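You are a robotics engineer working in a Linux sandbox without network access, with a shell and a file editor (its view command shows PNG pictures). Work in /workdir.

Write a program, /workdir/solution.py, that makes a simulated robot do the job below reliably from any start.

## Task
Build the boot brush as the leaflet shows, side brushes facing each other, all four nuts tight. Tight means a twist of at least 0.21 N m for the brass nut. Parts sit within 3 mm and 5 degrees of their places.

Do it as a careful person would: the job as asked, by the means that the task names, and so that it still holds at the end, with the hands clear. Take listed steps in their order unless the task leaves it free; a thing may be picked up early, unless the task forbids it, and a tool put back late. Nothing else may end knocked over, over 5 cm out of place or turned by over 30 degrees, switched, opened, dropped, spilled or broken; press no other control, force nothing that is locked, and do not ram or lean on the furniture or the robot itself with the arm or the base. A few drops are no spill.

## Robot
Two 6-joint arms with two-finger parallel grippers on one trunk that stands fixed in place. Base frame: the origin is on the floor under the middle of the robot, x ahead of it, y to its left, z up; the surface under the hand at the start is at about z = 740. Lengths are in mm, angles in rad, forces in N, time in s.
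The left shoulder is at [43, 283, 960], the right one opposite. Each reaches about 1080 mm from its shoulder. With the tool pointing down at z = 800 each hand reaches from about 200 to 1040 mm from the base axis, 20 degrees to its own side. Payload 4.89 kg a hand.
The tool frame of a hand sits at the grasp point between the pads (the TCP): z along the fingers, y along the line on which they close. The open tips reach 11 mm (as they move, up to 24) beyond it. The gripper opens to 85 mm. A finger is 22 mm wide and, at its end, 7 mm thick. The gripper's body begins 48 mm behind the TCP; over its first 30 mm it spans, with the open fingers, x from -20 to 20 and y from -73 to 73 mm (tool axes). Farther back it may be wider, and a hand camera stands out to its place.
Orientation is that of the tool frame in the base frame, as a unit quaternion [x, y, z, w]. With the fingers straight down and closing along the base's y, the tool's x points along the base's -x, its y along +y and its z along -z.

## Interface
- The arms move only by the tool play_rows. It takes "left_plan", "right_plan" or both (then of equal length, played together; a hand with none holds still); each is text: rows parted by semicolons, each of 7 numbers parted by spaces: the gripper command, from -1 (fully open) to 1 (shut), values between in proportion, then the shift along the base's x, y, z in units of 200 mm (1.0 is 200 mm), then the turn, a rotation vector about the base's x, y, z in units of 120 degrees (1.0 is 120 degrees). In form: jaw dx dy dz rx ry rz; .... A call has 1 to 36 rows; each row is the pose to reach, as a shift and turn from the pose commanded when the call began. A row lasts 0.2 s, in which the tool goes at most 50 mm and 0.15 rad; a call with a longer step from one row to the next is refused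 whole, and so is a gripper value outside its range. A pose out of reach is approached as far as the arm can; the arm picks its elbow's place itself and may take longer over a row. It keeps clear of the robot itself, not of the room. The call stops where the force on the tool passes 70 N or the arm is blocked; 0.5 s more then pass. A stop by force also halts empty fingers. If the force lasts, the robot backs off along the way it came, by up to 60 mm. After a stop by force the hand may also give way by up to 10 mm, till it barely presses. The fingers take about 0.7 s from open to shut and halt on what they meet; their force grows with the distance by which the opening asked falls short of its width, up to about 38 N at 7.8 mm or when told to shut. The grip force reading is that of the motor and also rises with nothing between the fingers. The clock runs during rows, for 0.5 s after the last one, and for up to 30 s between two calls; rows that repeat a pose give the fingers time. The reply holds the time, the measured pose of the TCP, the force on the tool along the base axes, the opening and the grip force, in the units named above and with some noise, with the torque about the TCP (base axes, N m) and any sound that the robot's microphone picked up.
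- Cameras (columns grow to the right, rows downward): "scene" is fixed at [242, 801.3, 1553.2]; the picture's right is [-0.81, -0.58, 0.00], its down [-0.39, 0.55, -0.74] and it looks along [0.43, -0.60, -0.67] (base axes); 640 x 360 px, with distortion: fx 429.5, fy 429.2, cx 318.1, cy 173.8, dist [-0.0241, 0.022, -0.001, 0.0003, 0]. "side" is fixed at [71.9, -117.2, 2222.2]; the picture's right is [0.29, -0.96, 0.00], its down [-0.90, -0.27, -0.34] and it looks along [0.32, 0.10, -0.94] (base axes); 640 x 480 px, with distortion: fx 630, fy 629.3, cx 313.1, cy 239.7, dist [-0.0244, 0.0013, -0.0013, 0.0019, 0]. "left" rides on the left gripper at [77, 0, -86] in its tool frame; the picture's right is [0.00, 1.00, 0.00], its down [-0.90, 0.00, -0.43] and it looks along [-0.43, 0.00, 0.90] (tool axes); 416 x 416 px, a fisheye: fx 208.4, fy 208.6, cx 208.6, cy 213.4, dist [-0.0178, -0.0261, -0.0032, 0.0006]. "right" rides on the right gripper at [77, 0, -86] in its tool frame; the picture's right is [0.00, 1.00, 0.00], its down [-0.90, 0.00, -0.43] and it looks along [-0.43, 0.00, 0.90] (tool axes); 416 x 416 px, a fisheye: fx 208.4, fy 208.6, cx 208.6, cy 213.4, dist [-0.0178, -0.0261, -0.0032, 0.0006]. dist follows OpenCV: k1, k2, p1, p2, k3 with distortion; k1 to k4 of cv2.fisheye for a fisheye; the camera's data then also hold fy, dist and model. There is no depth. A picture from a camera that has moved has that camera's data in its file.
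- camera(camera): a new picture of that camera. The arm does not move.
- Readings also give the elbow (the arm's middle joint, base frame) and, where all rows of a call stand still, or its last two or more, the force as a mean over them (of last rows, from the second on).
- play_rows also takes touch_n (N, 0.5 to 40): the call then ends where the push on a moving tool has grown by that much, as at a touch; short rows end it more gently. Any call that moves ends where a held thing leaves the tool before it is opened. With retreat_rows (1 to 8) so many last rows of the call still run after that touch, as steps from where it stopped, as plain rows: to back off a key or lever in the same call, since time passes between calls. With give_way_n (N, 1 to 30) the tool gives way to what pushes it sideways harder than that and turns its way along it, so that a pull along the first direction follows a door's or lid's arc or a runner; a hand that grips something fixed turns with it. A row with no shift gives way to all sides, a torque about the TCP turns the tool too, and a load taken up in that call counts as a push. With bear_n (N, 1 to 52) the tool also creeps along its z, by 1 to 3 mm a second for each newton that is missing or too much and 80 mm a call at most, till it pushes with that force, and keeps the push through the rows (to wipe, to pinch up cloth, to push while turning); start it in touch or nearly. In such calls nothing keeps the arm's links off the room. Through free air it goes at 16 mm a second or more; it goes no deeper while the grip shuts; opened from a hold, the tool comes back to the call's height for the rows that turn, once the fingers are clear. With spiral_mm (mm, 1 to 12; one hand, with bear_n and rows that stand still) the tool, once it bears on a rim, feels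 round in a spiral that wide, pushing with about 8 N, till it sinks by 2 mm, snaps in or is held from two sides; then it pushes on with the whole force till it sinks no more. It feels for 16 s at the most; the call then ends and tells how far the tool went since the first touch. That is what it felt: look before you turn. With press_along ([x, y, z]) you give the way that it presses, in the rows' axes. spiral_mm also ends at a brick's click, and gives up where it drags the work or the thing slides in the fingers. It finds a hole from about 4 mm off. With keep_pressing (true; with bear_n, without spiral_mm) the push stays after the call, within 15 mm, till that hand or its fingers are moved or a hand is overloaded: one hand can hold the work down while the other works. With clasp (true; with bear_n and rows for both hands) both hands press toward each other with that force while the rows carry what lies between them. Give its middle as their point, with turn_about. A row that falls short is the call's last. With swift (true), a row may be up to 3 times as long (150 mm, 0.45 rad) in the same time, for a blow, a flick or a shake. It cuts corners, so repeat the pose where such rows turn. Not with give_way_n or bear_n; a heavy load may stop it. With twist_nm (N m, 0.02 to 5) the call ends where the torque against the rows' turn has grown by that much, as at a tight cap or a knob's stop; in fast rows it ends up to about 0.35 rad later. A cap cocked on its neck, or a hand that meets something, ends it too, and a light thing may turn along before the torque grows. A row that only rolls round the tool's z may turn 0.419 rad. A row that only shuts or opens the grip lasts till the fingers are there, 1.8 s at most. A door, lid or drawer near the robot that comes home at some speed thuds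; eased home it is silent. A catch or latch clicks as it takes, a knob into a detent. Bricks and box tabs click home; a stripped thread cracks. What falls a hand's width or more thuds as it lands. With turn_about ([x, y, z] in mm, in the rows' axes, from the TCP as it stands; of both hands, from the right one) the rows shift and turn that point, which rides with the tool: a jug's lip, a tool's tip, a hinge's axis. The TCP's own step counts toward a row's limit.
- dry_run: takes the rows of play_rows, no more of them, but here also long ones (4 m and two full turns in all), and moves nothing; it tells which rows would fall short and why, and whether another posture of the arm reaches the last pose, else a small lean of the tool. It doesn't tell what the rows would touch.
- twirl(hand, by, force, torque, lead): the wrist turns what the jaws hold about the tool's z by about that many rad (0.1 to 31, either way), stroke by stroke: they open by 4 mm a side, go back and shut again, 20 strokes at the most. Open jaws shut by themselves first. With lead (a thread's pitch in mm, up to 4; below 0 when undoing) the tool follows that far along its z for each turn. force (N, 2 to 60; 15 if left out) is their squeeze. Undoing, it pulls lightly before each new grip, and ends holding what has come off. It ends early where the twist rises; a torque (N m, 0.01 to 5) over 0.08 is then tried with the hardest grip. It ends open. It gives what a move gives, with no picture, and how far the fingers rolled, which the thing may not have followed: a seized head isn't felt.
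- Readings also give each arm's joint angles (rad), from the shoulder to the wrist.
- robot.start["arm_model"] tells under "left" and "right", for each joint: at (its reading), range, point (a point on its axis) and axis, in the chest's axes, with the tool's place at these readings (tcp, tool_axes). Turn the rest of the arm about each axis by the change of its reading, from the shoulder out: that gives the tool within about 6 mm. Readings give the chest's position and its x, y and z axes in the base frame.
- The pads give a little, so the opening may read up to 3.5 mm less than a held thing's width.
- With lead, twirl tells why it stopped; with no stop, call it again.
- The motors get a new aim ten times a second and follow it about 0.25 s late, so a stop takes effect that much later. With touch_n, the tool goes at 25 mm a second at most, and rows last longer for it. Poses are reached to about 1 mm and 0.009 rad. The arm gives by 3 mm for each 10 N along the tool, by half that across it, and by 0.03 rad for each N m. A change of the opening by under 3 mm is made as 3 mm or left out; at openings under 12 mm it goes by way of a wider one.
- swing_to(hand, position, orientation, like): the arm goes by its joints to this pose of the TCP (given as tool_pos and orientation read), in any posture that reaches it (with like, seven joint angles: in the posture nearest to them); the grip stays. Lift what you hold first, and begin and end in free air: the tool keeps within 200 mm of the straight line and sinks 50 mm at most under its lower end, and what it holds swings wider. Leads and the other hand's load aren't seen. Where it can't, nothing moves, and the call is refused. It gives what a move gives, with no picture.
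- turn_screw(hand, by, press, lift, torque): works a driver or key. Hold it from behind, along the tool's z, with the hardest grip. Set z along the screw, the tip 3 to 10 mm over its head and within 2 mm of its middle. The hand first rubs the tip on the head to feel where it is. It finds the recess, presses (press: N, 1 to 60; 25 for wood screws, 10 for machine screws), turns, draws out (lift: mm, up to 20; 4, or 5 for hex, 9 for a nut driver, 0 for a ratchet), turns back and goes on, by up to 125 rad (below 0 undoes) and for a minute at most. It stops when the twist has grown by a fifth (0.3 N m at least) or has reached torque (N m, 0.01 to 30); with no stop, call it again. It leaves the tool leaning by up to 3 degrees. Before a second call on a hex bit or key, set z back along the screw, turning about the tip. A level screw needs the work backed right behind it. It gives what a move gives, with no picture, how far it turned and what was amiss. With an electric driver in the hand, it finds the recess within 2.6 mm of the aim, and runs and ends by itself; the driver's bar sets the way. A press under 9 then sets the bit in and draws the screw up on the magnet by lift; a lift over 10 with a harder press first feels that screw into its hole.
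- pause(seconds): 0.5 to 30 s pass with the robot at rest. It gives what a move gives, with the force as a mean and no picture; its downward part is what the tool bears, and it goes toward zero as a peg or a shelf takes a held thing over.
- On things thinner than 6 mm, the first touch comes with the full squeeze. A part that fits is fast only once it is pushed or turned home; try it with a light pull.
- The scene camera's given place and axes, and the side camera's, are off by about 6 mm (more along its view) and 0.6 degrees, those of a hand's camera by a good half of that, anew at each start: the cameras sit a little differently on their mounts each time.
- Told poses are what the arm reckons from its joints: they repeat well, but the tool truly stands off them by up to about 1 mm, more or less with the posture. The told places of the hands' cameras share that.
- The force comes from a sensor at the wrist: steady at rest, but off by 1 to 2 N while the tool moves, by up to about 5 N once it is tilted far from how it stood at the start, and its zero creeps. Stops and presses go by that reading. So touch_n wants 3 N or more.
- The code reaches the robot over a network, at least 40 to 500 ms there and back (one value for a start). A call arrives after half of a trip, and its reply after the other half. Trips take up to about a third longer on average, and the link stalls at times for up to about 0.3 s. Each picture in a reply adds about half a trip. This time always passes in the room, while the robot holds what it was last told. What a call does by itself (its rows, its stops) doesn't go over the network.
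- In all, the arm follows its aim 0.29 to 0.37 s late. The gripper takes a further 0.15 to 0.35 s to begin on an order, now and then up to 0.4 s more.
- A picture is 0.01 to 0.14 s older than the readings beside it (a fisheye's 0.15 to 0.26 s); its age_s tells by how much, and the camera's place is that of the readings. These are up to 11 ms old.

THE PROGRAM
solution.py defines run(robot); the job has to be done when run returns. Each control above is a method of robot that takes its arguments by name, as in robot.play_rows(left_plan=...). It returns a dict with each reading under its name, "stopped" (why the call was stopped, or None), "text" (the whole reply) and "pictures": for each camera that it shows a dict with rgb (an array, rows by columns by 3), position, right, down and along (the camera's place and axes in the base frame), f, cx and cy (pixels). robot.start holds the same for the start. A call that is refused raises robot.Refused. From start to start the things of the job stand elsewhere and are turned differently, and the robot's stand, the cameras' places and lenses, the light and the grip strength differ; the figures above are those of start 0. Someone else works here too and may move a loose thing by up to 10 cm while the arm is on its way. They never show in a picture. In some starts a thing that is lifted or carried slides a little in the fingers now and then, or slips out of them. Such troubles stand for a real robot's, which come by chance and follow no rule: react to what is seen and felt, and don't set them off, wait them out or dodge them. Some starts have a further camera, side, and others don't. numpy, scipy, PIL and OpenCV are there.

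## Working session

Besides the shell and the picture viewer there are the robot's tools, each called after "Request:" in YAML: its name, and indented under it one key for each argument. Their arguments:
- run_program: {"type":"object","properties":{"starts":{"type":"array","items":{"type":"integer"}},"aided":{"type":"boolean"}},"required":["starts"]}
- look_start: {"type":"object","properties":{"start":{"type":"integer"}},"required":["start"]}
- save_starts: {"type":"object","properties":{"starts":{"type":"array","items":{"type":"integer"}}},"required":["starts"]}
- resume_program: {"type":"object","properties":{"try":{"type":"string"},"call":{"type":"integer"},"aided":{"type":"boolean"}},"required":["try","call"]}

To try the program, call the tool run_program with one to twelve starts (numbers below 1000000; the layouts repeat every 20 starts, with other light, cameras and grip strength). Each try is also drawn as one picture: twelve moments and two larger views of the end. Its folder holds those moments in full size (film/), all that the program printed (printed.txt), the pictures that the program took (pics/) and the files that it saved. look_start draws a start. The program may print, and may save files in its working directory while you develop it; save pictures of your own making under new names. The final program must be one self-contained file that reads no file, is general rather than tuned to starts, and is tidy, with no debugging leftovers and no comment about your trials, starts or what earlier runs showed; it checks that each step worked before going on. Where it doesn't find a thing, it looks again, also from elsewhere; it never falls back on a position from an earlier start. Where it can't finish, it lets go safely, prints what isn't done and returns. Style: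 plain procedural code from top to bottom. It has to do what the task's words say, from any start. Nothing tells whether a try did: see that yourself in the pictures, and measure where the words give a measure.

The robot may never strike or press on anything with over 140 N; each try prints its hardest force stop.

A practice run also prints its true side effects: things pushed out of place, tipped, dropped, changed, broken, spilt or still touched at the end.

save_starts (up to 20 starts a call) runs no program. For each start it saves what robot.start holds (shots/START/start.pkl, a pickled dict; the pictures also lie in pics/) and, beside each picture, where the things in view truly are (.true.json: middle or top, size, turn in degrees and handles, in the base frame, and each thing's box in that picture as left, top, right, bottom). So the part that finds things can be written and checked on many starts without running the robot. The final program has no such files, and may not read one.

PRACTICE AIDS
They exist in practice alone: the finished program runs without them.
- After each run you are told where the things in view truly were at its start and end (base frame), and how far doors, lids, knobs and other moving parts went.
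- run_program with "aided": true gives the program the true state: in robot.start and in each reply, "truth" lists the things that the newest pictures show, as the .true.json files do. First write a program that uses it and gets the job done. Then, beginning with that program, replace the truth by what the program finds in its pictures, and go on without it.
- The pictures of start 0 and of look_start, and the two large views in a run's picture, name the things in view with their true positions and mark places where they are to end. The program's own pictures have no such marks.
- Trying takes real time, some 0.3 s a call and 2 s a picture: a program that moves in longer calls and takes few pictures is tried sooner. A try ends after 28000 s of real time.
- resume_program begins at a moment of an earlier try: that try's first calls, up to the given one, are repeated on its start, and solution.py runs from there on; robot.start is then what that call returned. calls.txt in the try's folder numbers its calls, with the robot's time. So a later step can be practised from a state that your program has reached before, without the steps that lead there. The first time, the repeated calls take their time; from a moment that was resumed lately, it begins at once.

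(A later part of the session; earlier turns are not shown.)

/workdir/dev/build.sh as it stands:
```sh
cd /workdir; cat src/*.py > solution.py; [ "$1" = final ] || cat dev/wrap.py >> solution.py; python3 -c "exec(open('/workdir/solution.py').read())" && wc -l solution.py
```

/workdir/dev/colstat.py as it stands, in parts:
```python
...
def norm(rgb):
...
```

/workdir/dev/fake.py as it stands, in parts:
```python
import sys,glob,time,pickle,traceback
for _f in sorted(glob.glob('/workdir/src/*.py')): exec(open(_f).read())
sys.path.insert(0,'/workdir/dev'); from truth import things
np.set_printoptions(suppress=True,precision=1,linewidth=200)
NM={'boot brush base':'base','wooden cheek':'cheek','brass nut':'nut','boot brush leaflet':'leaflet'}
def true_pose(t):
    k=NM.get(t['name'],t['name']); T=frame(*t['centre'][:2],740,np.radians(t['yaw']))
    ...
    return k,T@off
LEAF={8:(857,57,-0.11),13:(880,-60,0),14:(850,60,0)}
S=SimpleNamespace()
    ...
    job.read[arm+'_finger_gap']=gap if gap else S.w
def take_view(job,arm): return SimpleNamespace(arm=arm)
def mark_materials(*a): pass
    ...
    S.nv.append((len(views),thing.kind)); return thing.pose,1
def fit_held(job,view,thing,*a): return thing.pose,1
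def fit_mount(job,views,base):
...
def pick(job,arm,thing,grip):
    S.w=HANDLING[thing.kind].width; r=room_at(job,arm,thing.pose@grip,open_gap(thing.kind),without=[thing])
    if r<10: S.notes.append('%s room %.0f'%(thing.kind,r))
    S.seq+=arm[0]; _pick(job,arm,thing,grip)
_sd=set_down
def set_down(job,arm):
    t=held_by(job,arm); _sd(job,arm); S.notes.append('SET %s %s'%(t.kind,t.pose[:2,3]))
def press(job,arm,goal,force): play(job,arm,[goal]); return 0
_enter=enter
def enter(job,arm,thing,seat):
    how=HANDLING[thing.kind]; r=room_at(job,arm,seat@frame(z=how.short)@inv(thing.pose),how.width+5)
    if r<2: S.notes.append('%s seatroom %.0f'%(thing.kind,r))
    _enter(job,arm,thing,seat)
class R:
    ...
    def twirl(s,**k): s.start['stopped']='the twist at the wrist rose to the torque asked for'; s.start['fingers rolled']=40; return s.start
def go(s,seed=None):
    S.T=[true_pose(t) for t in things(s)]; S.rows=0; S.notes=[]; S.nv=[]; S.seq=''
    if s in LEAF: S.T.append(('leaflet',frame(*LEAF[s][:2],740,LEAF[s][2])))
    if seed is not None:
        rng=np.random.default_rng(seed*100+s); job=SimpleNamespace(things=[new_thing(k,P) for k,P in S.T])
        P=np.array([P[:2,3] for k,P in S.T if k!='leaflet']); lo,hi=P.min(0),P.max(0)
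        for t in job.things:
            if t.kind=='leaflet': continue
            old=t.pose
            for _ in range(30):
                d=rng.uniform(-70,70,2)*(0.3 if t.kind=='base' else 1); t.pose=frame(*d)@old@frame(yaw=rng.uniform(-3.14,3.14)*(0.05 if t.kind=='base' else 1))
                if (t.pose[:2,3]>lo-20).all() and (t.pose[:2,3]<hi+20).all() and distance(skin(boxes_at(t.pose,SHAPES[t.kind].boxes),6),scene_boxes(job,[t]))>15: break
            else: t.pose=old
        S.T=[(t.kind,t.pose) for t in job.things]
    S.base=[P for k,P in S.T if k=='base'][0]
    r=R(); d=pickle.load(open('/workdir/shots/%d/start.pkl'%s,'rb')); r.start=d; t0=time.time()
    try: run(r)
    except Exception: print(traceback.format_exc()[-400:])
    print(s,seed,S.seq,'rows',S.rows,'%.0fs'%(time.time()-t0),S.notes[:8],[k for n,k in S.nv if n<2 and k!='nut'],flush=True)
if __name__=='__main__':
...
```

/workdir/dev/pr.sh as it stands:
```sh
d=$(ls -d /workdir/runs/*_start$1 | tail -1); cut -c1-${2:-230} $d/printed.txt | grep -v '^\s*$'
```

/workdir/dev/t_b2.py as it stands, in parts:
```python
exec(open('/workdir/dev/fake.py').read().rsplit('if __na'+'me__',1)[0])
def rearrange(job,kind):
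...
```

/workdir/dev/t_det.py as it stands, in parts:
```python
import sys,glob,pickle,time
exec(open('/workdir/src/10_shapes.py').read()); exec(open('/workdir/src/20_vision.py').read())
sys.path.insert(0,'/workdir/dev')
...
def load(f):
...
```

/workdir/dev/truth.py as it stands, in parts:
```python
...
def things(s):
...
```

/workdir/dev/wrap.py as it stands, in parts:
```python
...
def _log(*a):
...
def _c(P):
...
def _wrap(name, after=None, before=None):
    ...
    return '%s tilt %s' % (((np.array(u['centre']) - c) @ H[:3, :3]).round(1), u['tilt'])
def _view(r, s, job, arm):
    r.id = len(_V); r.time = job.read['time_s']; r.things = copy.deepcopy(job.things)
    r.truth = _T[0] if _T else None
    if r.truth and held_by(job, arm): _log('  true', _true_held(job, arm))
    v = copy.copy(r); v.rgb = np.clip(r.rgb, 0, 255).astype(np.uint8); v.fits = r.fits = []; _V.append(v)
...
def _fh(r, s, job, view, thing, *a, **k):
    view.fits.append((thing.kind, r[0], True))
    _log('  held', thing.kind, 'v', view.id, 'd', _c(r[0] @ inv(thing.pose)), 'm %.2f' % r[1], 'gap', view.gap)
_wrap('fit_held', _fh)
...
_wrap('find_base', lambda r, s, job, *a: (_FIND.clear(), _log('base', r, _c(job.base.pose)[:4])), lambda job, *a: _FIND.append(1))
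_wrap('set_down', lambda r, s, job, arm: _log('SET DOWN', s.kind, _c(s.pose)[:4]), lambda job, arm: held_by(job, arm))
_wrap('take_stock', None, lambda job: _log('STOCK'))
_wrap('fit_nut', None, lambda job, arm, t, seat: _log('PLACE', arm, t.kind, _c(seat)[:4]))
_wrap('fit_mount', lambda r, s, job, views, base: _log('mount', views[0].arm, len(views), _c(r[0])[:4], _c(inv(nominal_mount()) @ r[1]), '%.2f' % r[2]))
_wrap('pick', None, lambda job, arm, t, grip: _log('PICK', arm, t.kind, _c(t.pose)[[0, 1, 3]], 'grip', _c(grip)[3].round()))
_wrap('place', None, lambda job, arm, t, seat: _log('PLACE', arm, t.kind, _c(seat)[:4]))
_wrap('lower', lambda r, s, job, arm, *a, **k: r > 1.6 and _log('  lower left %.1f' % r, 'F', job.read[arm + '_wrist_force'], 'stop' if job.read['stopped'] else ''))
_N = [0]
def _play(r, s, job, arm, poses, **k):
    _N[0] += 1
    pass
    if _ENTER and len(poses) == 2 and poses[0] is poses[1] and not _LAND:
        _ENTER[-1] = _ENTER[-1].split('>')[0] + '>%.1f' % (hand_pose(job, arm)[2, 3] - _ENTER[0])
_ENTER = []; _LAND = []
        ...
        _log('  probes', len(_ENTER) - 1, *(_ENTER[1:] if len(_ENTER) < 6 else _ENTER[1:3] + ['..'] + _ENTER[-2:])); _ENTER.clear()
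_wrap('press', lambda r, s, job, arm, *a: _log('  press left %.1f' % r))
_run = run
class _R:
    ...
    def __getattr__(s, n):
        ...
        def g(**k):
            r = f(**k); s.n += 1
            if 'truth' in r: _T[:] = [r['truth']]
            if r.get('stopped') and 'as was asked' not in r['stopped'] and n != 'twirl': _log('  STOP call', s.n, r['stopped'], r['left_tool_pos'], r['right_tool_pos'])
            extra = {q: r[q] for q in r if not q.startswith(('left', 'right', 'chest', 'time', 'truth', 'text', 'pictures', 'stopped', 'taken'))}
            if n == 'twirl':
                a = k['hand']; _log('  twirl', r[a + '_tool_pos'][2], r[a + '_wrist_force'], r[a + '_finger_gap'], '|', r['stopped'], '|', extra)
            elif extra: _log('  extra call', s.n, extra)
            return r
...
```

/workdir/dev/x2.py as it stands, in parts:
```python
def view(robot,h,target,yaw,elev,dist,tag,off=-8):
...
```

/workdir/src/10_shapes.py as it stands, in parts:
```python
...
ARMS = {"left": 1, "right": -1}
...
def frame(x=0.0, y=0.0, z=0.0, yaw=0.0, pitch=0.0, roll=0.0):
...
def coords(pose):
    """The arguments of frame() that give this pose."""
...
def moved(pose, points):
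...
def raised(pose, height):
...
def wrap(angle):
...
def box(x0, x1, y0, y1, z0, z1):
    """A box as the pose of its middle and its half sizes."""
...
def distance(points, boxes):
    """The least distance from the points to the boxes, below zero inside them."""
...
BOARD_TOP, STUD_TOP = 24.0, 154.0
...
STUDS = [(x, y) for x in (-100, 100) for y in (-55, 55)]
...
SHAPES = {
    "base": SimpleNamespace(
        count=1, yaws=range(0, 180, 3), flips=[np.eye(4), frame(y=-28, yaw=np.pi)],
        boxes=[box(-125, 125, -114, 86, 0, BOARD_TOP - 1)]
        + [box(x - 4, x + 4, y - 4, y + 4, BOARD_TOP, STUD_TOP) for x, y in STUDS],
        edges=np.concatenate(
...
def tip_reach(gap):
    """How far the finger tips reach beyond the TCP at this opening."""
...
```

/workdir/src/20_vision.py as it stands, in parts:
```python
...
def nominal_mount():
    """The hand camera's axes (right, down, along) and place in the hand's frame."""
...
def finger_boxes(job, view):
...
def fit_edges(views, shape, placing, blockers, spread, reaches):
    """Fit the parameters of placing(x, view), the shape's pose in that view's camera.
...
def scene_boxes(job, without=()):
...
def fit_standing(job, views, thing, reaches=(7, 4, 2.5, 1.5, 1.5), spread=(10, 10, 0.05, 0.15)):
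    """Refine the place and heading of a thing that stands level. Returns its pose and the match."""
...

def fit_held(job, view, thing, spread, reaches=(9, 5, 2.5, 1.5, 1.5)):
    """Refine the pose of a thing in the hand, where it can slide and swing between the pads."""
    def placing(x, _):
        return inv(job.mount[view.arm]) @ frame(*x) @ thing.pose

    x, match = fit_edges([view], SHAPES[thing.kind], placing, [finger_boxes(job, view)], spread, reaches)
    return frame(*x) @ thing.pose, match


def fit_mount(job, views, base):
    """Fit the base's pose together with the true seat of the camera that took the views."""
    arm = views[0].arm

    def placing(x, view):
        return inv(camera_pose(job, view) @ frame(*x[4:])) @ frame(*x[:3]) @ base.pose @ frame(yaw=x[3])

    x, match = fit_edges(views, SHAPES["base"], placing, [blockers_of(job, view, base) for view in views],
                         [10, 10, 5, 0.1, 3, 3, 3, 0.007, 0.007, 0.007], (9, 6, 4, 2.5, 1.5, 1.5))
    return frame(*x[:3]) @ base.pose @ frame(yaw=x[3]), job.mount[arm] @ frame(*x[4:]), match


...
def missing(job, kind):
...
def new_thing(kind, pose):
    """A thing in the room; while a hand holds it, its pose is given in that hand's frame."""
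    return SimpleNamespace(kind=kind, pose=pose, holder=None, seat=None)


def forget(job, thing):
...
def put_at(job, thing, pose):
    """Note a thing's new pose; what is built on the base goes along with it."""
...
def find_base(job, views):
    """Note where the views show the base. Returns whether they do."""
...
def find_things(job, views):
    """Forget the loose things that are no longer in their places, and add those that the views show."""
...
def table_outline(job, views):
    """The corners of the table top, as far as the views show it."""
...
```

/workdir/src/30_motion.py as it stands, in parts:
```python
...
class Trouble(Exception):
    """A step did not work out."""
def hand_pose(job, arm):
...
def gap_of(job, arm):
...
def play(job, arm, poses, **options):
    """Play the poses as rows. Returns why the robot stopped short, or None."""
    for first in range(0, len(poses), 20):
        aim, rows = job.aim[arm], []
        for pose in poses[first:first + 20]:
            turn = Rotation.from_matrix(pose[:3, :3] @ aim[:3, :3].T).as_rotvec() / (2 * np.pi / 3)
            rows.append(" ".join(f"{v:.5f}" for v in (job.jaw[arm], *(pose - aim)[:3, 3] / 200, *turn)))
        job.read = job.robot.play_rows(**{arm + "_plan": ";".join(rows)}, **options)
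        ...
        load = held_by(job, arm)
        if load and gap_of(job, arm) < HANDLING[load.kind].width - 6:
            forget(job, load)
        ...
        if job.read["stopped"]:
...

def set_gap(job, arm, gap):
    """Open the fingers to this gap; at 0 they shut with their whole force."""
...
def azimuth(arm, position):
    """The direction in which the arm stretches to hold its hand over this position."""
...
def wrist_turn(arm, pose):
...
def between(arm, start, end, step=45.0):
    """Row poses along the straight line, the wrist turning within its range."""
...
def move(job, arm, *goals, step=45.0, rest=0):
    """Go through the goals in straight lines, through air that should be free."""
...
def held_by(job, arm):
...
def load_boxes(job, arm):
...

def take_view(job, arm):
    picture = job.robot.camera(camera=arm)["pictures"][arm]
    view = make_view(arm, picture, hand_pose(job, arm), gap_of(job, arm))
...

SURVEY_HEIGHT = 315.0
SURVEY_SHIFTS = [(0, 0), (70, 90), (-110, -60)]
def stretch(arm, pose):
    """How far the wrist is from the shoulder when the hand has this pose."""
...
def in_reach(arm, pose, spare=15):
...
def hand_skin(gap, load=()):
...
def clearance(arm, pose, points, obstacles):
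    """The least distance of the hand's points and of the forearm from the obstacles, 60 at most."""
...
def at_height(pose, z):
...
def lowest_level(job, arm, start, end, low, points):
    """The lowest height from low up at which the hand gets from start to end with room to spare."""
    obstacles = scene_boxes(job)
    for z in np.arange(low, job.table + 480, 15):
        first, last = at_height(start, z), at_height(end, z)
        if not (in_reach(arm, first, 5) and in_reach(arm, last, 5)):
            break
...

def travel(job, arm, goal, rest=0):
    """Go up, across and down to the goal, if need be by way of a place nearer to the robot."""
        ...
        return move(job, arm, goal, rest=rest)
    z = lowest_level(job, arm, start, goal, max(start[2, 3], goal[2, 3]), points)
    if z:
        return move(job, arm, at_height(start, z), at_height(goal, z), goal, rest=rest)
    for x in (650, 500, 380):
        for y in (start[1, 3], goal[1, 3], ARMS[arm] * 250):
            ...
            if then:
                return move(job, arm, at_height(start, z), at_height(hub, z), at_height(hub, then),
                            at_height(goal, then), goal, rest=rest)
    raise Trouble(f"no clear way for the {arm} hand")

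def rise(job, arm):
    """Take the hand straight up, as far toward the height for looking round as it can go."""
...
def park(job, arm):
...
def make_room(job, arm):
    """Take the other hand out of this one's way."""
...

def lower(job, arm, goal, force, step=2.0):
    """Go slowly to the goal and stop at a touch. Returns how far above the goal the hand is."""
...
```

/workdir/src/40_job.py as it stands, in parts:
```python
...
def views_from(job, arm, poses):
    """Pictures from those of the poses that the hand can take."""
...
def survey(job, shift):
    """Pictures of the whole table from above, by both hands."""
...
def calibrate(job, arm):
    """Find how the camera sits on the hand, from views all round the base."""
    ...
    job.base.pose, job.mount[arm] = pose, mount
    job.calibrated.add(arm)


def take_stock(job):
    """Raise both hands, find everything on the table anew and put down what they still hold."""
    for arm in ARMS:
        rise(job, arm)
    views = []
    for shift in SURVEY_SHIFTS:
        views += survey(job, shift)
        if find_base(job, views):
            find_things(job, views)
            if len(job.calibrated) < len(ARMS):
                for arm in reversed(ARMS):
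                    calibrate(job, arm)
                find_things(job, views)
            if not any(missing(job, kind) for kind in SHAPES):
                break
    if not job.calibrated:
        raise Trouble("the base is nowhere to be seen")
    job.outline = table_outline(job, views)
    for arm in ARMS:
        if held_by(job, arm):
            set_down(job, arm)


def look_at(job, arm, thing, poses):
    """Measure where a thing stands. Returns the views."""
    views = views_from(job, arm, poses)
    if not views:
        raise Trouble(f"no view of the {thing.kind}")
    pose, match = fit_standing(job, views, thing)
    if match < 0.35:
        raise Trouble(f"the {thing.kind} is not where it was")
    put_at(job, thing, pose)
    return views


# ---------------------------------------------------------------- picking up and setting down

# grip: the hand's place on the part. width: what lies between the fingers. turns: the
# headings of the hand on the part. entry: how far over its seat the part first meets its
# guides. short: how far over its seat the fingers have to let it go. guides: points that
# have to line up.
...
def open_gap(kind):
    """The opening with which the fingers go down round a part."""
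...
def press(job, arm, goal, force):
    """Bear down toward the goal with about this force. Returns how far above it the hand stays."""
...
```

View /workdir/dev/m.png

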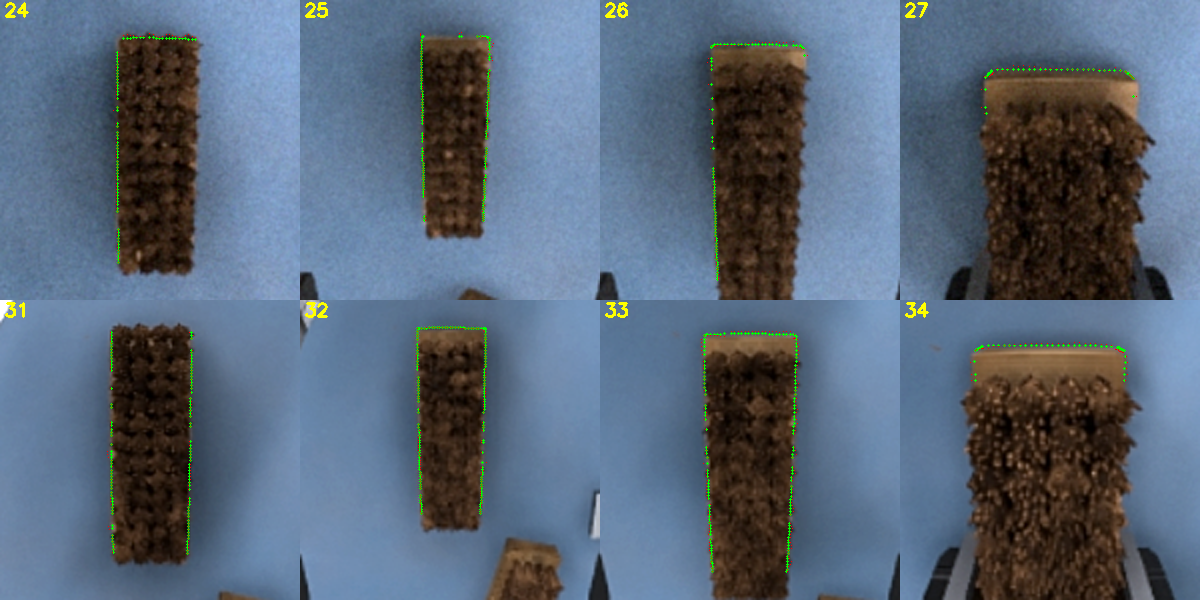

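```bash
cd /workdir && for s in 1 2 3 4 5 6 7 9; do sh dev/pr.sh $s 200 | grep mount | sed 's/  */ /g' | awk '{printf "%s | ", $0}' | sed -E 's/\[ ?[0-9]+\] mount//g' | cut -c1-200; echo; done | grep . ; sh dev/pr.sh 2 2000 | grep -E 'found' | sed -E "s/.*found//" | cut -c1-420 | head -2; python3 - <<'E'
import re
p='/workdir/src/40_job.py'; s=open(p).read()
a=s.index('def take_stock(job):')
s=s[:a]+'''def take_stock(job):
    """Free both hands and find everything on the table anew, from other places too if need be."""
    free_hands(job)
    views = []
    for shift in SURVEY_SHIFTS:
        views += survey(job, shift)
        if find_base(job, views):
            find_things(job, views)
            if len(job.calibrated) < len(ARMS):
                for arm in reversed(ARMS):
                    calibrate(job, arm)
                find_things(job, views)
            job.outline = table_outline(job, views)
            if not any(missing(job, kind) for kind in SHAPES):
                break
    if job.outline is None:
        raise Trouble("the base is nowhere to be seen")


def look_at(job, arm, thing, poses):
    """Measure where a thing stands, and make sure that the last view still agrees. Returns the views."""
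    views = views_from(job, arm, poses)
    if not views:
        raise Trouble(f"no view of the {thing.kind}")
    pose, match = fit_standing(job, views, thing)
    put_at(job, thing, pose)
    last_pose, last_match = fit_standing(job, views[-1:], thing)
    if min(match, last_match) < 0.25 or norm((last_pose - pose)[:3, 3]) > 4:
        raise Trouble(f"the {thing.kind} is not where it was")
    return views


# ---------------------------------------------------------------- picking up and setting down

def holds(x, y, z, width, turns, back=0.0, margin=14.0):
    """Grips at a point of a part: the hand's pose on it, what lies between the fingers and how far they open."""
    return [SimpleNamespace(pose=frame(x, y, z, np.radians(turn)) @ frame(back), width=width, gap=min(85, width + margin))
            for turn in turns]


# grips: how the part is held to fit it. slide: how far along it the fingers may take it just
# to carry it. entry: how far over its seat it first meets its guides. short: how far over
# its seat the fingers have to let it go. guides: how far out the points lie that must line up.
HANDLING = {
    "sole brush": SimpleNamespace(grips=holds(0, 0, 28, 36, (0, 180), back=8), slide=30, entry=10, short=0, guides=35),
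    "heel bar": SimpleNamespace(grips=holds(0, 0, 32, 16, (0, 180)), slide=35, entry=16, short=0, guides=45),
    "cheek": SimpleNamespace(grips=holds(0, -8.5, 99, 15, (0, 180), margin=12), slide=14, entry=130, short=0, guides=55),
    "side brush": SimpleNamespace(grips=holds(0, 0, 61, 72, (90, 270)), slide=0, entry=60, short=17, guides=36),
    "top rail": SimpleNamespace(grips=holds(0, 0, 24.4, 32, (0, 180)), slide=40, entry=25, short=0, guides=55),
    "nut": SimpleNamespace(grips=holds(0, 0, 26.5, 30, range(0, 360, 45)), slide=0, entry=17, short=0, guides=0),
}


def spare_grips(kind):
    """Further grips, off the middle or leaning, that do for carrying a part out of a tight place."""
    how, spare = HANDLING[kind], []
    for grip in how.grips + (holds(0, 16, 65, 44, (0, 180)) if kind == "side brush" else []):
        for slide in {-how.slide, 0, how.slide}:
            for lean in (-0.45, 0, 0.45):
                pose = grip.pose @ frame(slide, z=6 * abs(lean), pitch=lean)
                spare.append(SimpleNamespace(pose=pose, width=grip.width, gap=grip.gap))
    return spare


def room_at(job, arm, pose, gap, load=(), without=()):
    """The hand's clearance on its way straight down to the pose; below zero if it is out of reach."""
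    if not (in_reach(arm, pose) and in_reach(arm, raised(pose, 100))):
        return -50
    points, obstacles = hand_skin(gap, load), scene_boxes(job, without)
    return min(clearance(arm, raised(pose, height), points, obstacles) for height in (0, 30, 60, 100))


def pick(job, arm, thing, grip):
    make_room(job, arm)
    set_gap(job, arm, 85)
    above = raised(thing.pose @ grip.pose, 65)
    if not any(clearance(arm, pose, hand_skin(85), scene_boxes(job)) > 20 for pose in (above, raised(above, 60))):
        above = raised(above, 70)
    look_at(job, arm, thing, [above @ frame(60, z=30), raised(above, 60), above])
    goal = thing.pose @ grip.pose
    set_gap(job, arm, grip.gap)
    travel(job, arm, raised(goal, 65))
    if lower(job, arm, goal, 6, 4) > 2:
        raise Trouble(f"the fingers met something on their way down to the {thing.kind}")
    land(job, arm, goal, [(0, 0, 0)], 0.5)
    set_gap(job, arm, 0)
    if abs(gap_of(job, arm) - grip.width) > 3.5:
        set_gap(job, arm, grip.gap)
        raise Trouble(f"the fingers did not close on the {thing.kind}")
    x, _, z, _, pitch, _ = coords(inv(hand_pose(job, arm)) @ goal)
    thing.home, thing.width = thing.pose, gap_of(job, arm)
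    thing.pose, thing.holder = frame(x, 0, z, pitch=pitch) @ inv(grip.pose), arm
    if any(grip is other for other in HANDLING[thing.kind].grips):
        thing.pose = fit_held(job, take_view(job, arm), thing)
    move(job, arm, raised(goal, 25), step=15, rest=2)
    check_hold(job, arm)


def check_hold(job, arm):
    thing = held_by(job, arm)
    if abs(gap_of(job, arm) - thing.width) > 1.5:
        raise Trouble(f"the {thing.kind} has slid in the fingers")


def set_down(job, arm, place):
    """Stand what the hand holds on the table, feeling for the touch."""
    thing = held_by(job, arm)
    goal = place @ inv(thing.pose)
    make_room(job, arm)
    travel(job, arm, raised(goal, 45))
    lower(job, arm, raised(goal, -5), 6)
    thing.pose, thing.holder = place, None
    set_gap(job, arm, min(85, thing.width + 12))
    move(job, arm, raised(job.aim[arm], 65), step=15)


def free_hands(job):
    """Put what the hands hold back where it came from, and raise them."""
    for arm in ARMS:
        if held_by(job, arm):
            set_down(job, arm, held_by(job, arm).home)
    for arm in ARMS:
        rise(job, arm)
        set_gap(job, arm, 85)


def free_place(job, arm):
    """A roomy pose on the table for what the hand holds, in easy reach of both arms if there is one."""
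    thing, obstacles, spots, places = held_by(job, arm), scene_boxes(job), [], []
    for x in range(280, 900, 25):
        for y in range(-550, 551, 25):
            hand = frame(x, y, job.table + 120, azimuth(arm, (x, y)))
            if in_reach(arm, hand, 40) and cv2.pointPolygonTest(job.outline, (x, y), True) > 85:
                room = distance(np.array([[x, y, job.table + 10], [x, y, job.table + 120]]), obstacles)
                shared = all(in_reach(other, hand, 50) for other in ARMS)
                spots.append((min(room, 130) + 60 * shared - abs(y) / 50, x, y, shared))
    for _, x, y, shared in sorted(spots, reverse=True)[:30:2]:
        for turn in np.arange(-1.5, 1.6, 0.5):
            place = frame(x, y, job.table, azimuth(arm, (x, y)) + turn + coords(thing.pose)[3])
            room = room_at(job, arm, place @ inv(thing.pose), min(85, thing.width + 12), load_boxes(job, arm))
            if room > 8:
                places.append((min(room, 35) + 20 * shared - abs(turn), place))
    if not places:
        raise Trouble(f"no room to set the {thing.kind} down")
    return max(places, key=lambda entry: entry[0])[1]


# ---------------------------------------------------------------- fitting a part

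def search_pattern(guides):
    """Shifts of a part to try in turn, nearest first."""
    shifts = [frame()]
    for radius, count in ((0.65, 6), (1.3, 10)):
        shifts += [frame(radius * np.cos(a), radius * np.sin(a)) for a in np.arange(count) * 2 * np.pi / count]
        if guides:
            shifts += [frame(yaw=sign * radius / guides) for sign in (-1, 1)]
    return shifts


def enter(job, arm, thing, seat):
    """Feel the held part onto its guides with light touches, lifting it between them."""
    how = HANDLING[thing.kind]
    guides = moved(thing.pose, [(-how.guides, 0, 0), (how.guides, 0, 0)])
    check_hold(job, arm)
    if lower(job, arm, seat @ frame(z=how.entry + 1.5) @ inv(thing.pose), 6) > 1.5:
        raise Trouble(f"the {thing.kind} hangs lower in the fingers than it did")
    for shift in search_pattern(how.guides):
        land(job, arm, seat @ shift @ frame(z=how.entry + 1.5) @ inv(thing.pose), guides, 0.3)
        start = job.aim[arm]
        for depth in (3.2, 5, 7.5):
            play(job, arm, [raised(start, -depth)] * 2)
            if give_of(job, arm) > 2.2:
                break
        else:
            return
        move(job, arm, start)
        if depth < 4 and hand_pose(job, arm)[2, 3] > start[2, 3] + 1:
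            break
    raise Trouble(f"the {thing.kind} did not go on")


def line_up(job, arm, thing, seat):
    """Bring the held part over its seat and measure that from close by. Returns the seat's pose."""
    how, base = HANDLING[thing.kind], job.base
    high = base.pose @ seat @ frame(z=max(STUD_TOP + 25 - seat[2, 3], how.entry + 25)) @ inv(thing.pose)
    views = look_at(job, arm, base, [high @ frame(y=side) for side in (-50, 50, 0)])
    near = base.pose @ seat @ frame(z=how.entry + 12) @ inv(thing.pose)
    travel(job, arm, at_height(near, high[2, 3]))
    if lower(job, arm, near, 8, 5) > 2:
        raise Trouble(f"the {thing.kind} met something on its way down")
    views += [take_view(job, arm, settle=True)]
    put_at(job, base, fit_standing(job, views, base, (2.5, 1.5, 1.5), (1, 1, 0.05, 0.005))[0])
    if thing.kind != "side brush":
        return base.pose @ seat
    cheek = min((t for t in job.things if t.kind == "cheek"), key=lambda t: norm((t.pose - near)[:2, 3]))
    return fit_standing(job, views, cheek, (4, 2.5, 1.5, 1.5), (1, 1, 0.05, 0.01))[0] @ IN_SLOT


def press_home(job, arm, thing, goal):
    """Slide the part down its guides, let go and press on its top, which also tells its height."""
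    how, grip = HANDLING[thing.kind], inv(thing.pose)
    end = at_height(job.aim[arm], (goal @ grip)[2, 3] + how.short)
    if lower(job, arm, raised(end, -3 * (not how.short)), 8) > 11:
        raise Trouble(f"the {thing.kind} did not go all the way down")
    thing.holder = None
    set_gap(job, arm, thing.width + 5)
    top = goal[2, 3] + max(middle[2, 3] + half[2] for middle, half in SHAPES[thing.kind].boxes) + tip_reach(0)
    move(job, arm, at_height(job.aim[arm], top + how.short + 14), step=15)
    set_gap(job, arm, 0)
    proud = lower(job, arm, at_height(job.aim[arm], top - 4), 8) - 4
    move(job, arm, at_height(job.aim[arm], top + how.short + 25), step=15)
    if abs(proud) > 2.5:
        set_gap(job, arm, thing.width + 8)
        lower(job, arm, at_height(end, (goal @ grip)[2, 3] + max(proud, how.short)), 6)
        set_gap(job, arm, 0)
        thing.holder = arm
        raise Trouble(f"the {thing.kind} stands {proud:.0f} mm off its seat")


def screw_down(job, arm, thing, goal):
    """Turn the nut down its thread till it is tight, setting the hand to its height again and again."""
    grip = goal @ inv(thing.pose)
    lower(job, arm, at_height(job.aim[arm], grip[2, 3] + THREAD - 1), 5, 1)
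    forget(job, thing)
    set_gap(job, arm, 44)
    rolled, misses, stops = 0.0, 0, 0
    while rolled < 80 and misses < 3 and stops < 3:
        left = max(0, THREAD - PITCH * rolled / (2 * np.pi))
        move(job, arm, frame(*goal[:2, 3], grip[2, 3] + left, coords(job.aim[arm])[3]), rest=1)
        job.read = job.robot.twirl(hand=arm, by=10, lead=PITCH, torque=NUT_TORQUE)
        job.aim[arm], stopped = hand_pose(job, arm), job.read["stopped"] or ""
        rolled += job.read["fingers rolled"]
        misses += "nothing" in stopped
        stops += bool(stopped)
        set_gap(job, arm, 44)
        if "torque asked" in stopped and PITCH * rolled / (2 * np.pi) > THREAD - 1.2:
            break
    else:
        if misses == 3:
            raise Trouble("the nut is not on its stud")
        job.flaws.append("a nut is on its stud, but may not be tight")
    job.things.append(thing)
    move(job, arm, raised(job.aim[arm], 40), step=15)


def fit(job, arm, thing, seat):
    goal = line_up(job, arm, thing, seat)
    enter(job, arm, thing, goal)
    (screw_down if thing.kind == "nut" else press_home)(job, arm, thing, goal)
    thing.pose, thing.holder, thing.seat = goal, None, seat


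# ---------------------------------------------------------------- the order of work

def strain(arm, pose):
    """How awkward a pose is for the arm."""
    return 0.7 * abs(wrist_turn(arm, pose)) + max(0, stretch(arm, pose) - 650) / 25


def ways_to_pick(job, thing, grips):
    """The arms and grips that can take the thing, each with its merit."""
    ways = []
    for arm in ARMS:
        for grip in grips:
            pose = thing.pose @ grip.pose
            room = room_at(job, arm, pose, grip.gap, without=[thing])
            if room > 3:
                ways.append((min(room, 12) - strain(arm, raised(pose, 100)) - norm(coords(grip.pose)[[0, 4]] * (0.05, 6)),
                             arm, grip))
    return ways


def ways_to_seat(job, kind, arm, grip, seats):
    """The seats, turned as the part allows, to which the arm can bring it in this grip, each with its merit."""
    how, ways = HANDLING[kind], []
    for number, seat in enumerate(seats):
        for spin in {"cheek": [0], "side brush": [0], "nut": range(0, 360, 90)}.get(kind, [0, 180]):
            turned = seat @ frame(yaw=np.radians(spin))
            end = job.base.pose @ turned @ grip.pose
            if in_reach(arm, raised(end, max(STUD_TOP - seat[2, 3], how.entry) + 25)):
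                room = room_at(job, arm, raised(end, how.short), grip.width + 5)
                ways.append((min(room, 8) - strain(arm, raised(end, how.entry)), number, turned))
    return ways


def loose_parts(job):
    return [thing for thing in job.things if thing.kind in HANDLING and thing.seat is None]


def choose(job, kind, seats):
    """The loose part, the arm, the grip and the seat that leave the hand most room, or None."""
    grips, ways = HANDLING[kind].grips, []
    ends = {(arm, id(grip)): ways_to_seat(job, kind, arm, grip, seats) for arm in ARMS for grip in grips}
    for thing in loose_parts(job):
        for merit, arm, grip in ways_to_pick(job, thing, grips) if thing.kind == kind else []:
            ways += [(merit + more, thing, arm, grip, number, seat) for more, number, seat in ends[arm, id(grip)]]
    return max(ways, key=lambda way: way[0])[1:] if ways else None


def rearrange(job, kind):
    """Carry a part of this kind, or else its nearest neighbour, to a better place."""
    wanted = [thing for thing in loose_parts(job) if thing.kind == kind]
    if not wanted:
        raise Trouble(f"no {kind} is to be seen")
    for thing in sorted(loose_parts(job), key=lambda thing: min(norm((thing.pose - w.pose)[:2, 3]) for w in wanted)):
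        ways = ways_to_pick(job, thing, spare_grips(thing.kind))
        if ways:
            _, arm, grip = max(ways, key=lambda way: way[0])
            pick(job, arm, thing, grip)
            return set_down(job, arm, free_place(job, arm))
    raise Trouble(f"no hand can get at the {kind}")


THREAD, PITCH, NUT_TORQUE = 7.5, 1.25, 0.3
IN_SLOT = frame(0, 5.5, 45)
STEPS = [
    ("sole brush", [frame(0, 0, BOARD_TOP)]),
    ("sole brush", [frame(0, y, BOARD_TOP) for y in (-52, 52)]),
    ("heel bar", [frame(0, -97, BOARD_TOP)]),
    ("cheek", [frame(100 * side, 0, BOARD_TOP, side * np.pi / 2) for side in (-1, 1)]),
    ("side brush", [frame(100 * side, 0, BOARD_TOP, side * np.pi / 2) @ IN_SLOT for side in (-1, 1)]),
    ("top rail", [frame(100 * side, 0, BOARD_TOP + 105, np.pi / 2) for side in (-1, 1)]),
    ("nut", [frame(x, y, BOARD_TOP + 113) for x, y in STUDS]),
]


def fit_next(job, kind, seats):
    """Fit one part of this kind and strike its seat from the list. Returns whether that worked."""
    for _ in range(10):
        try:
            if not job.known:
                take_stock(job)
                job.known = True
            way = choose(job, kind, seats)
            if way:
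                thing, arm, grip, number, seat = way
                pick(job, arm, thing, grip)
                fit(job, arm, thing, seat)
                del seats[number]
                return True
            rearrange(job, kind)
        except (Trouble, job.robot.Refused) as trouble:
            print(f"Looking again: {trouble}.")
            job.known = False
    return False


def run(robot):
    base = new_thing("base", frame(z=-1000))
    job = SimpleNamespace(robot=robot, read=robot.start, table=740.0, outline=None, base=base, things=[base],
                          known=False, calibrated=set(), flaws=[],
                          mount={arm: nominal_mount() for arm in ARMS}, jaw={arm: -1.0 for arm in ARMS})
    job.aim = {arm: hand_pose(job, arm) for arm in ARMS}
    steps = [(kind, list(seats)) for kind, seats in STEPS]
    for kind, seats in steps:
        while seats and fit_next(job, kind, seats):
            pass
        if seats:
            break
    try:
        free_hands(job)
        for arm in ARMS:
            park(job, arm)
    except (Trouble, robot.Refused) as trouble:
        job.flaws.append(str(trouble))
    job.flaws += [f"{len(seats)} x {kind} not fitted" for kind, seats in steps if seats]
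    print("Not done: " + "; ".join(job.flaws) if job.flaws else "The boot brush is built and all four nuts are tight.")
'''
open(p,'w').write(s)

p='/workdir/src/30_motion.py'; s=open(p).read()
a=s.index('def lower(job')
s=s[:a]+'''def give_of(job, arm):
    """How far the hand is held up above where it is told to be: a measure of how hard it bears."""
    return (hand_pose(job, arm) - job.aim[arm])[2, 3]


def lower(job, arm, goal, force, step=2.0):
    """Go slowly down to the goal, or till the hand bears on something. Returns how far above the goal it stays."""
    for _ in range(8):
        if not play(job, arm, between(arm, job.aim[arm], goal, step), touch_n=force):
            break
        play(job, arm, [at_height(job.aim[arm], max(job.aim[arm][2, 3] - 3.5, goal[2, 3]))] * 2)
        if give_of(job, arm) > 1.6:
            break
    z = hand_pose(job, arm)[2, 3]
    if give_of(job, arm) > 1:
        play(job, arm, [at_height(job.aim[arm], z - 0.4)])
    return z - goal[2, 3]


def land(job, arm, goal, points, within):
    """Come down on the goal again and again till these points of the hand are within so much of it."""
    aim = goal
    for attempt in range(10):
        move(job, arm, *[raised(aim, 3)] * (attempt > 0), aim, rest=1)
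        miss = (moved(hand_pose(job, arm), points) - moved(goal, points))[:, :2]
        if norm(miss, axis=1).max() < within * (1 + 0.1 * attempt):
            break
        error = coords(hand_pose(job, arm)) - coords(goal)
        aim = frame(*(coords(aim) - 0.4 * np.r_[error[:2], 0, wrap(error[3]), 0, 0]))
'''
s=s.replace("gap_of(job, arm) < HANDLING[load.kind].width - 6","gap_of(job, arm) < load.width - 6")
s=s.replace('''def take_view(job, arm):
''','''def take_view(job, arm, settle=False):
    if settle:
        play(job, arm, [job.aim[arm]] * 2)
''')
s=s.replace('''    obstacles = scene_boxes(job)
    for z in np.arange(low''','''    obstacles = scene_boxes(job)
    if norm((end - start)[:2, 3]) > 120:
        obstacles.append(box(0, 1500, -1000, 1000, job.table, job.table + TALLEST_PART))
    for z in np.arange(low''')
s=s.replace("SURVEY_HEIGHT = 315.0","SURVEY_HEIGHT, TALLEST_PART = 315.0, 105.0")
open(p,'w').write(s)

p='/workdir/src/20_vision.py'; s=open(p).read()
a=s.index('def fit_held('); b=s.index('def fit_mount(')
s=s[:a]+'''def fit_held(job, view, thing):
    """The pose in the hand of a thing just gripped: the fingers centre it, but not along their width."""
    def placing(x, _):
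        return inv(job.mount[view.arm]) @ frame(*x) @ thing.pose

    x, _ = fit_edges([view], SHAPES[thing.kind], placing, [finger_boxes(job, view)],
                     (2, 0.1, 0.05, 0.002), (5, 2.5, 1.5, 1.5))
    return frame(*x) @ thing.pose


'''+s[b:]
s=s.replace("return SimpleNamespace(kind=kind, pose=pose, holder=None, seat=None)","return SimpleNamespace(kind=kind, pose=pose, holder=None, seat=None, home=None, width=None)")
open(p,'w').write(s)

p='/workdir/dev/wrap.py'; s=open(p).read()
s=s.replace("def _view(r, s, job, arm):","def _view(r, s, job, arm, **k):")
s=s.replace('''    view.fits.append((thing.kind, r[0], True))
    _log('  held', thing.kind, 'v', view.id, 'd', _c(r[0] @ inv(thing.pose)), 'm %.2f' % r[1], 'gap', view.gap)''','''    view.fits.append((thing.kind, r, True))
    _log('  held', thing.kind, 'v', view.id, 'd', _c(r @ inv(thing.pose))[0].round(2), 'gap', view.gap)''')
s=s.replace("'grip', _c(grip)[3].round()))","'grip', _c(grip.pose).round()))")
s=s.replace("_wrap('place', None,","_wrap('fit', None,").replace("_wrap('fit_nut', None, lambda job, arm, t, seat: _log('PLACE', arm, t.kind, _c(seat)[:4]))\n","")
s=s.replace("_wrap('set_down', lambda r, s, job, arm: _log('SET DOWN', s.kind, _c(s.pose)[:4]), lambda job, arm: held_by(job, arm))","_wrap('set_down', lambda r, s, job, arm, p: _log('SET DOWN', s.kind, _c(s.pose)[:4]), lambda job, arm, p: held_by(job, arm))")
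a=s.index("_wrap('lower'"); b=s.index("_N = [0]")
s=s[:a]+'''import sys
def _lower(r, s, job, arm, *a, **k):
    who = sys._getframe(2).f_code.co_name
    if r > 1.2 or _N[0] - s[0] > s[1] + 2: _log('  lower', who, 'left %.1f' % r, 'calls', _N[0] - s[0] - s[1])
_wrap('lower', _lower, lambda job, arm, goal, force, step=2.0: (_N[0], 1))
'''+s[b:]
s=s.replace("_wrap('press', lambda r, s, job, arm, *a: _log('  press left %.1f' % r))\n","")
s=s.replace("_log('  STOP call', s.n,","_log('  STOP call', s.n, r['left_wrist_force'], r['right_wrist_force'],")
s=s.replace("_ENTER[-1] = _ENTER[-1].split","if len(_ENTER) > 1: _ENTER[-1] = _ENTER[-1].split")
open(p,'w').write(s)

p='/workdir/dev/fake.py'; s=open(p).read()
s=s.replace("def take_view(job,arm):","def take_view(job,arm,**k):").replace("def fit_held(job,view,thing,*a): return thing.pose,1","def fit_held(job,view,thing,*a): return thing.pose")
s=s.replace("S.w=HANDLING[thing.kind].width; r=room_at(job,arm,thing.pose@grip,open_gap(thing.kind),without=[thing])","S.w=grip.width; r=room_at(job,arm,thing.pose@grip.pose,grip.gap,without=[thing])")
s=s.replace("if r<10: S.notes","if r<6: S.notes")
s=s.replace("def set_down(job,arm):\n    t=held_by(job,arm); _sd(job,arm);","def set_down(job,arm,p):\n    t=held_by(job,arm); _sd(job,arm,p);")
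s=s.replace("how.width+5)","thing.width+5)").replace("if r<2: S.notes","if r<-2.5: S.notes")
s=s.replace("def press(job,arm,goal,force): play(job,arm,[goal]); return 0","""_lower=lower
def lower(job,arm,goal,force,*a):
    return _lower(job,arm,goal,force,*a)+(4 if job.read[arm+'_finger_gap']==S.w and not held_by(job,arm) else 0)""")
s=s.replace("14:(850,60,0)","14:(900,60,0)").replace("[k for n,k in S.nv if n<2 and k!='nut']","[k for n,k in S.nv[:0]]")
s=s.replace("def go(s,seed=None):","_print=print\ndef print(*a,**k):\n    if 'is built' not in str(a[0]): _print(*a,**k)\ndef go(s,seed=None):")
open(p,'w').write(s)
E
export OMP_NUM_THREADS=1; (python3 dev/fake.py - 0 1 2 3 4 5 6 7 8 9 > /tmp/a.txt 2>&1 &) ; python3 dev/fake.py - 10 11 12 13 14 15 16 17 18 19 > /tmp/b.txt 2>&1; sleep 10; cat /tmp/a.txt /tmp/b.txt | uniq | cut -c1-200
```

```text
 right 6 [589.48 -67.87 739.89 -87.83] [ 2.76 2.3 0.81 -0.33 -0.17 -0.29] 0.99 |  left 6 [588.87 -67.32 740.08 -87.75] [ 0.21 4.79 3.24 -0.24 0.3 0.07] 0.98 | 
 right 6 [488.45 79.94 739.86 -89.96] [-1.54 -0.91 -5.18 0.1 0.02 0.25] 0.92 |  left 6 [489.08 79.99 740.82 -89.98] [ 4.06 1.51 -5.08 0.1 0.48 -0.34] 0.94 | 
 right 6 [564.94 70.82 740.46 77.97] [-2.47 -1.78 0.42 -0.02 0.35 -0.15] 0.97 |  left 6 [565.51 71.01 739.72 77.89] [ 2.5 1.85 -0.34 -0.24 0.29 -0.35] 0.98 | 
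 right 6 [499.01 -57.75 740.09 -89.99] [ 2.41 -4.11 0.26 -0.06 -0.15 0.42] 0.97 |  left 6 [499.84 -57.09 740.48 -89.95] [-1.16 -0.81 -4.97 0.13 0.04 0.19] 0.96 | 
 right 6 [588.55 80.72 740.06 -89.86] [ 0.76 -4.15 1.45 0.17 0.14 -0.16] 0.98 |  left 6 [588.92 80.29 740.13 -90.07] [-0.3 0.74 -2.25 0.02 0.06 -0.03] 0.98 | 
 right 6 [483.81 105.27 740.12 -88.97] [ 0.17 1.18 -7.59 0.11 -0.08 -0.23] 0.98 |  left 6 [484.19 105.52 740.72 -88.96] [ 0.86 1.4 3.2 0.02 0.4 -0.46] 0.98 | 
 right 6 [538.81 -69.71 739.86 -89.85] [-2.34 0.98 1.77 -0.36 -0.02 -0.17] 0.97 |  left 6 [538.85 -69.65 740.38 -89.94] [-0.75 3.29 -1.19 -0.07 0.23 -0.05] 0.97 | 
 right 6 [588.57 30.72 740.06 -89.93] [ 0.8 2.24 -8.79 0.43 0.29 -0.25] 0.98 |  left 6 [588.83 29.98 740.21 -89.93] [ 2.6 3.53 -0.3 -0.15 0.24 -0.38] 0.97 | 
 [('side brush', 691, -262, 57), ('side brush', 358, -238, 5), ('nut', 631, -137, 0), ('top rail', 408, -313, 17), ('sole brush', 528, 269, 101), ('nut', 490, -229, 0), ('sole brush', 299, 23, 67), ('leaflet', 707, 41, 3), ('top rail', 634, 553, 167), ('nut', 290, -133, 0), ('sole brush', 433, 317, 105), ('cheek', 559, 431, -175), ('nut', 316, -68, 0), ('cheek', 477, -111, 28)] missing ['heel bar']
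 [('heel bar', 346, 301, 85)] missing []
0 None lllllrlrrllrlr rows 2470 9s [] []
1 None llllrlrrrlrrrr rows 2415 8s [] []
2 None rllllrlrrlllrr rows 2429 9s [] []
3 None rllllrlrlrlrll rows 2565 9s [] []
4 None llllrllrrlrrrr rows 2355 9s [] []
5 None lllllrrllllrrr rows 2389 8s [] []
6 None rllllrrlrlrlrl rows 2512 8s [] []
7 None rlllrrrrlrrrrr rows 2410 8s [] []
8 None lllllrrllrlrrl rows 2500 8s [] []
9 None lllllrrrlrrrrl rows 2395 9s [] []
10 None rrllrlrrrlrlrr rows 2510 8s [] []
11 None llllrlrrrllrrr rows 2340 9s [] []
12 None llllrlrrrlrrrl rows 2317 8s [] []
13 None rlllrlrrrlrrrr rows 2419 8s ['side brush room 6', 'nut room 5'] []
14 None lllllrrllrllrrl rows 2547 9s ['SET top rail [530. 275.]'] []
15 None lllllrlrrrlrllr rows 2473 11s ['SET cheek [505. 275.]'] []
16 None lllllrrrlrlllr rows 2382 9s [] []
17 None llrlrlrllrlrrlr rows 2572 10s ['SET side brush [605. 200.]', 'nut room 4'] []
18 None rllllrrllrlrlr rows 2485 8s ['sole brush room 5', 'heel bar room 5'] []
19 None lllllrlrlllllrrr rows 2553 12s ['SET heel bar [505. 275.]', 'SET side brush [505. 275.]'] []
```

```bash
cd /workdir && python3 - <<'E'
p='/workdir/src/40_job.py'; s=open(p).read()
s=s.replace('''        if depth < 4 and hand_pose(job, arm)[2, 3] > start[2, 3] + 1:
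            break
''','')
s=s.replace('''    job.calibrated.add(arm)
''','''    job.calibrated[arm] = pose[2, 3]
    job.table = np.mean(list(job.calibrated.values()))
''').replace("calibrated=set()","calibrated={}")
open(p,'w').write(s)
p='/workdir/src/30_motion.py'; s=open(p).read()
s=s.replace('''    z = lowest_level(job, arm, start, goal, max(start[2, 3], goal[2, 3]), points)
    if z:
        return move(job, arm, at_height(start, z), at_height(goal, z), goal, rest=rest)
''','''    z = lowest_level(job, arm, start, goal, max(start[2, 3], goal[2, 3]), points)
    if z:
        return follow(job, arm, [at_height(start, z), at_height(goal, z), goal], rest)
''').replace('''                return move(job, arm, at_height(start, z), at_height(hub, z), at_height(hub, then),
                            at_height(goal, then), goal, rest=rest)
''','''                return follow(job, arm, [at_height(start, z), at_height(hub, z), at_height(hub, then),
                                         at_height(goal, then), goal], rest)
''').replace('''def travel(job''','''def follow(job, arm, way, rest):
    """Go along the way; a load is lifted slowly to its first point."""
    if held_by(job, arm) and way[0][2, 3] > job.aim[arm][2, 3] + 1:
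        move(job, arm, way[0], step=18)
    move(job, arm, *way, rest=rest)


def travel(job''')
open(p,'w').write(s)
E
sh dev/build.sh; python3 dev/fake.py - 17; export OMP_NUM_THREADS=1; (for k in 1 2 3; do python3 dev/fake.py $k; done > /tmp/pert.txt 2>&1 &)
```

```text
1309 solution.py
17 None llrlrlrllrlrrlr rows 2662 10s ['SET side brush [605. 200.]', 'nut room 4'] []
```

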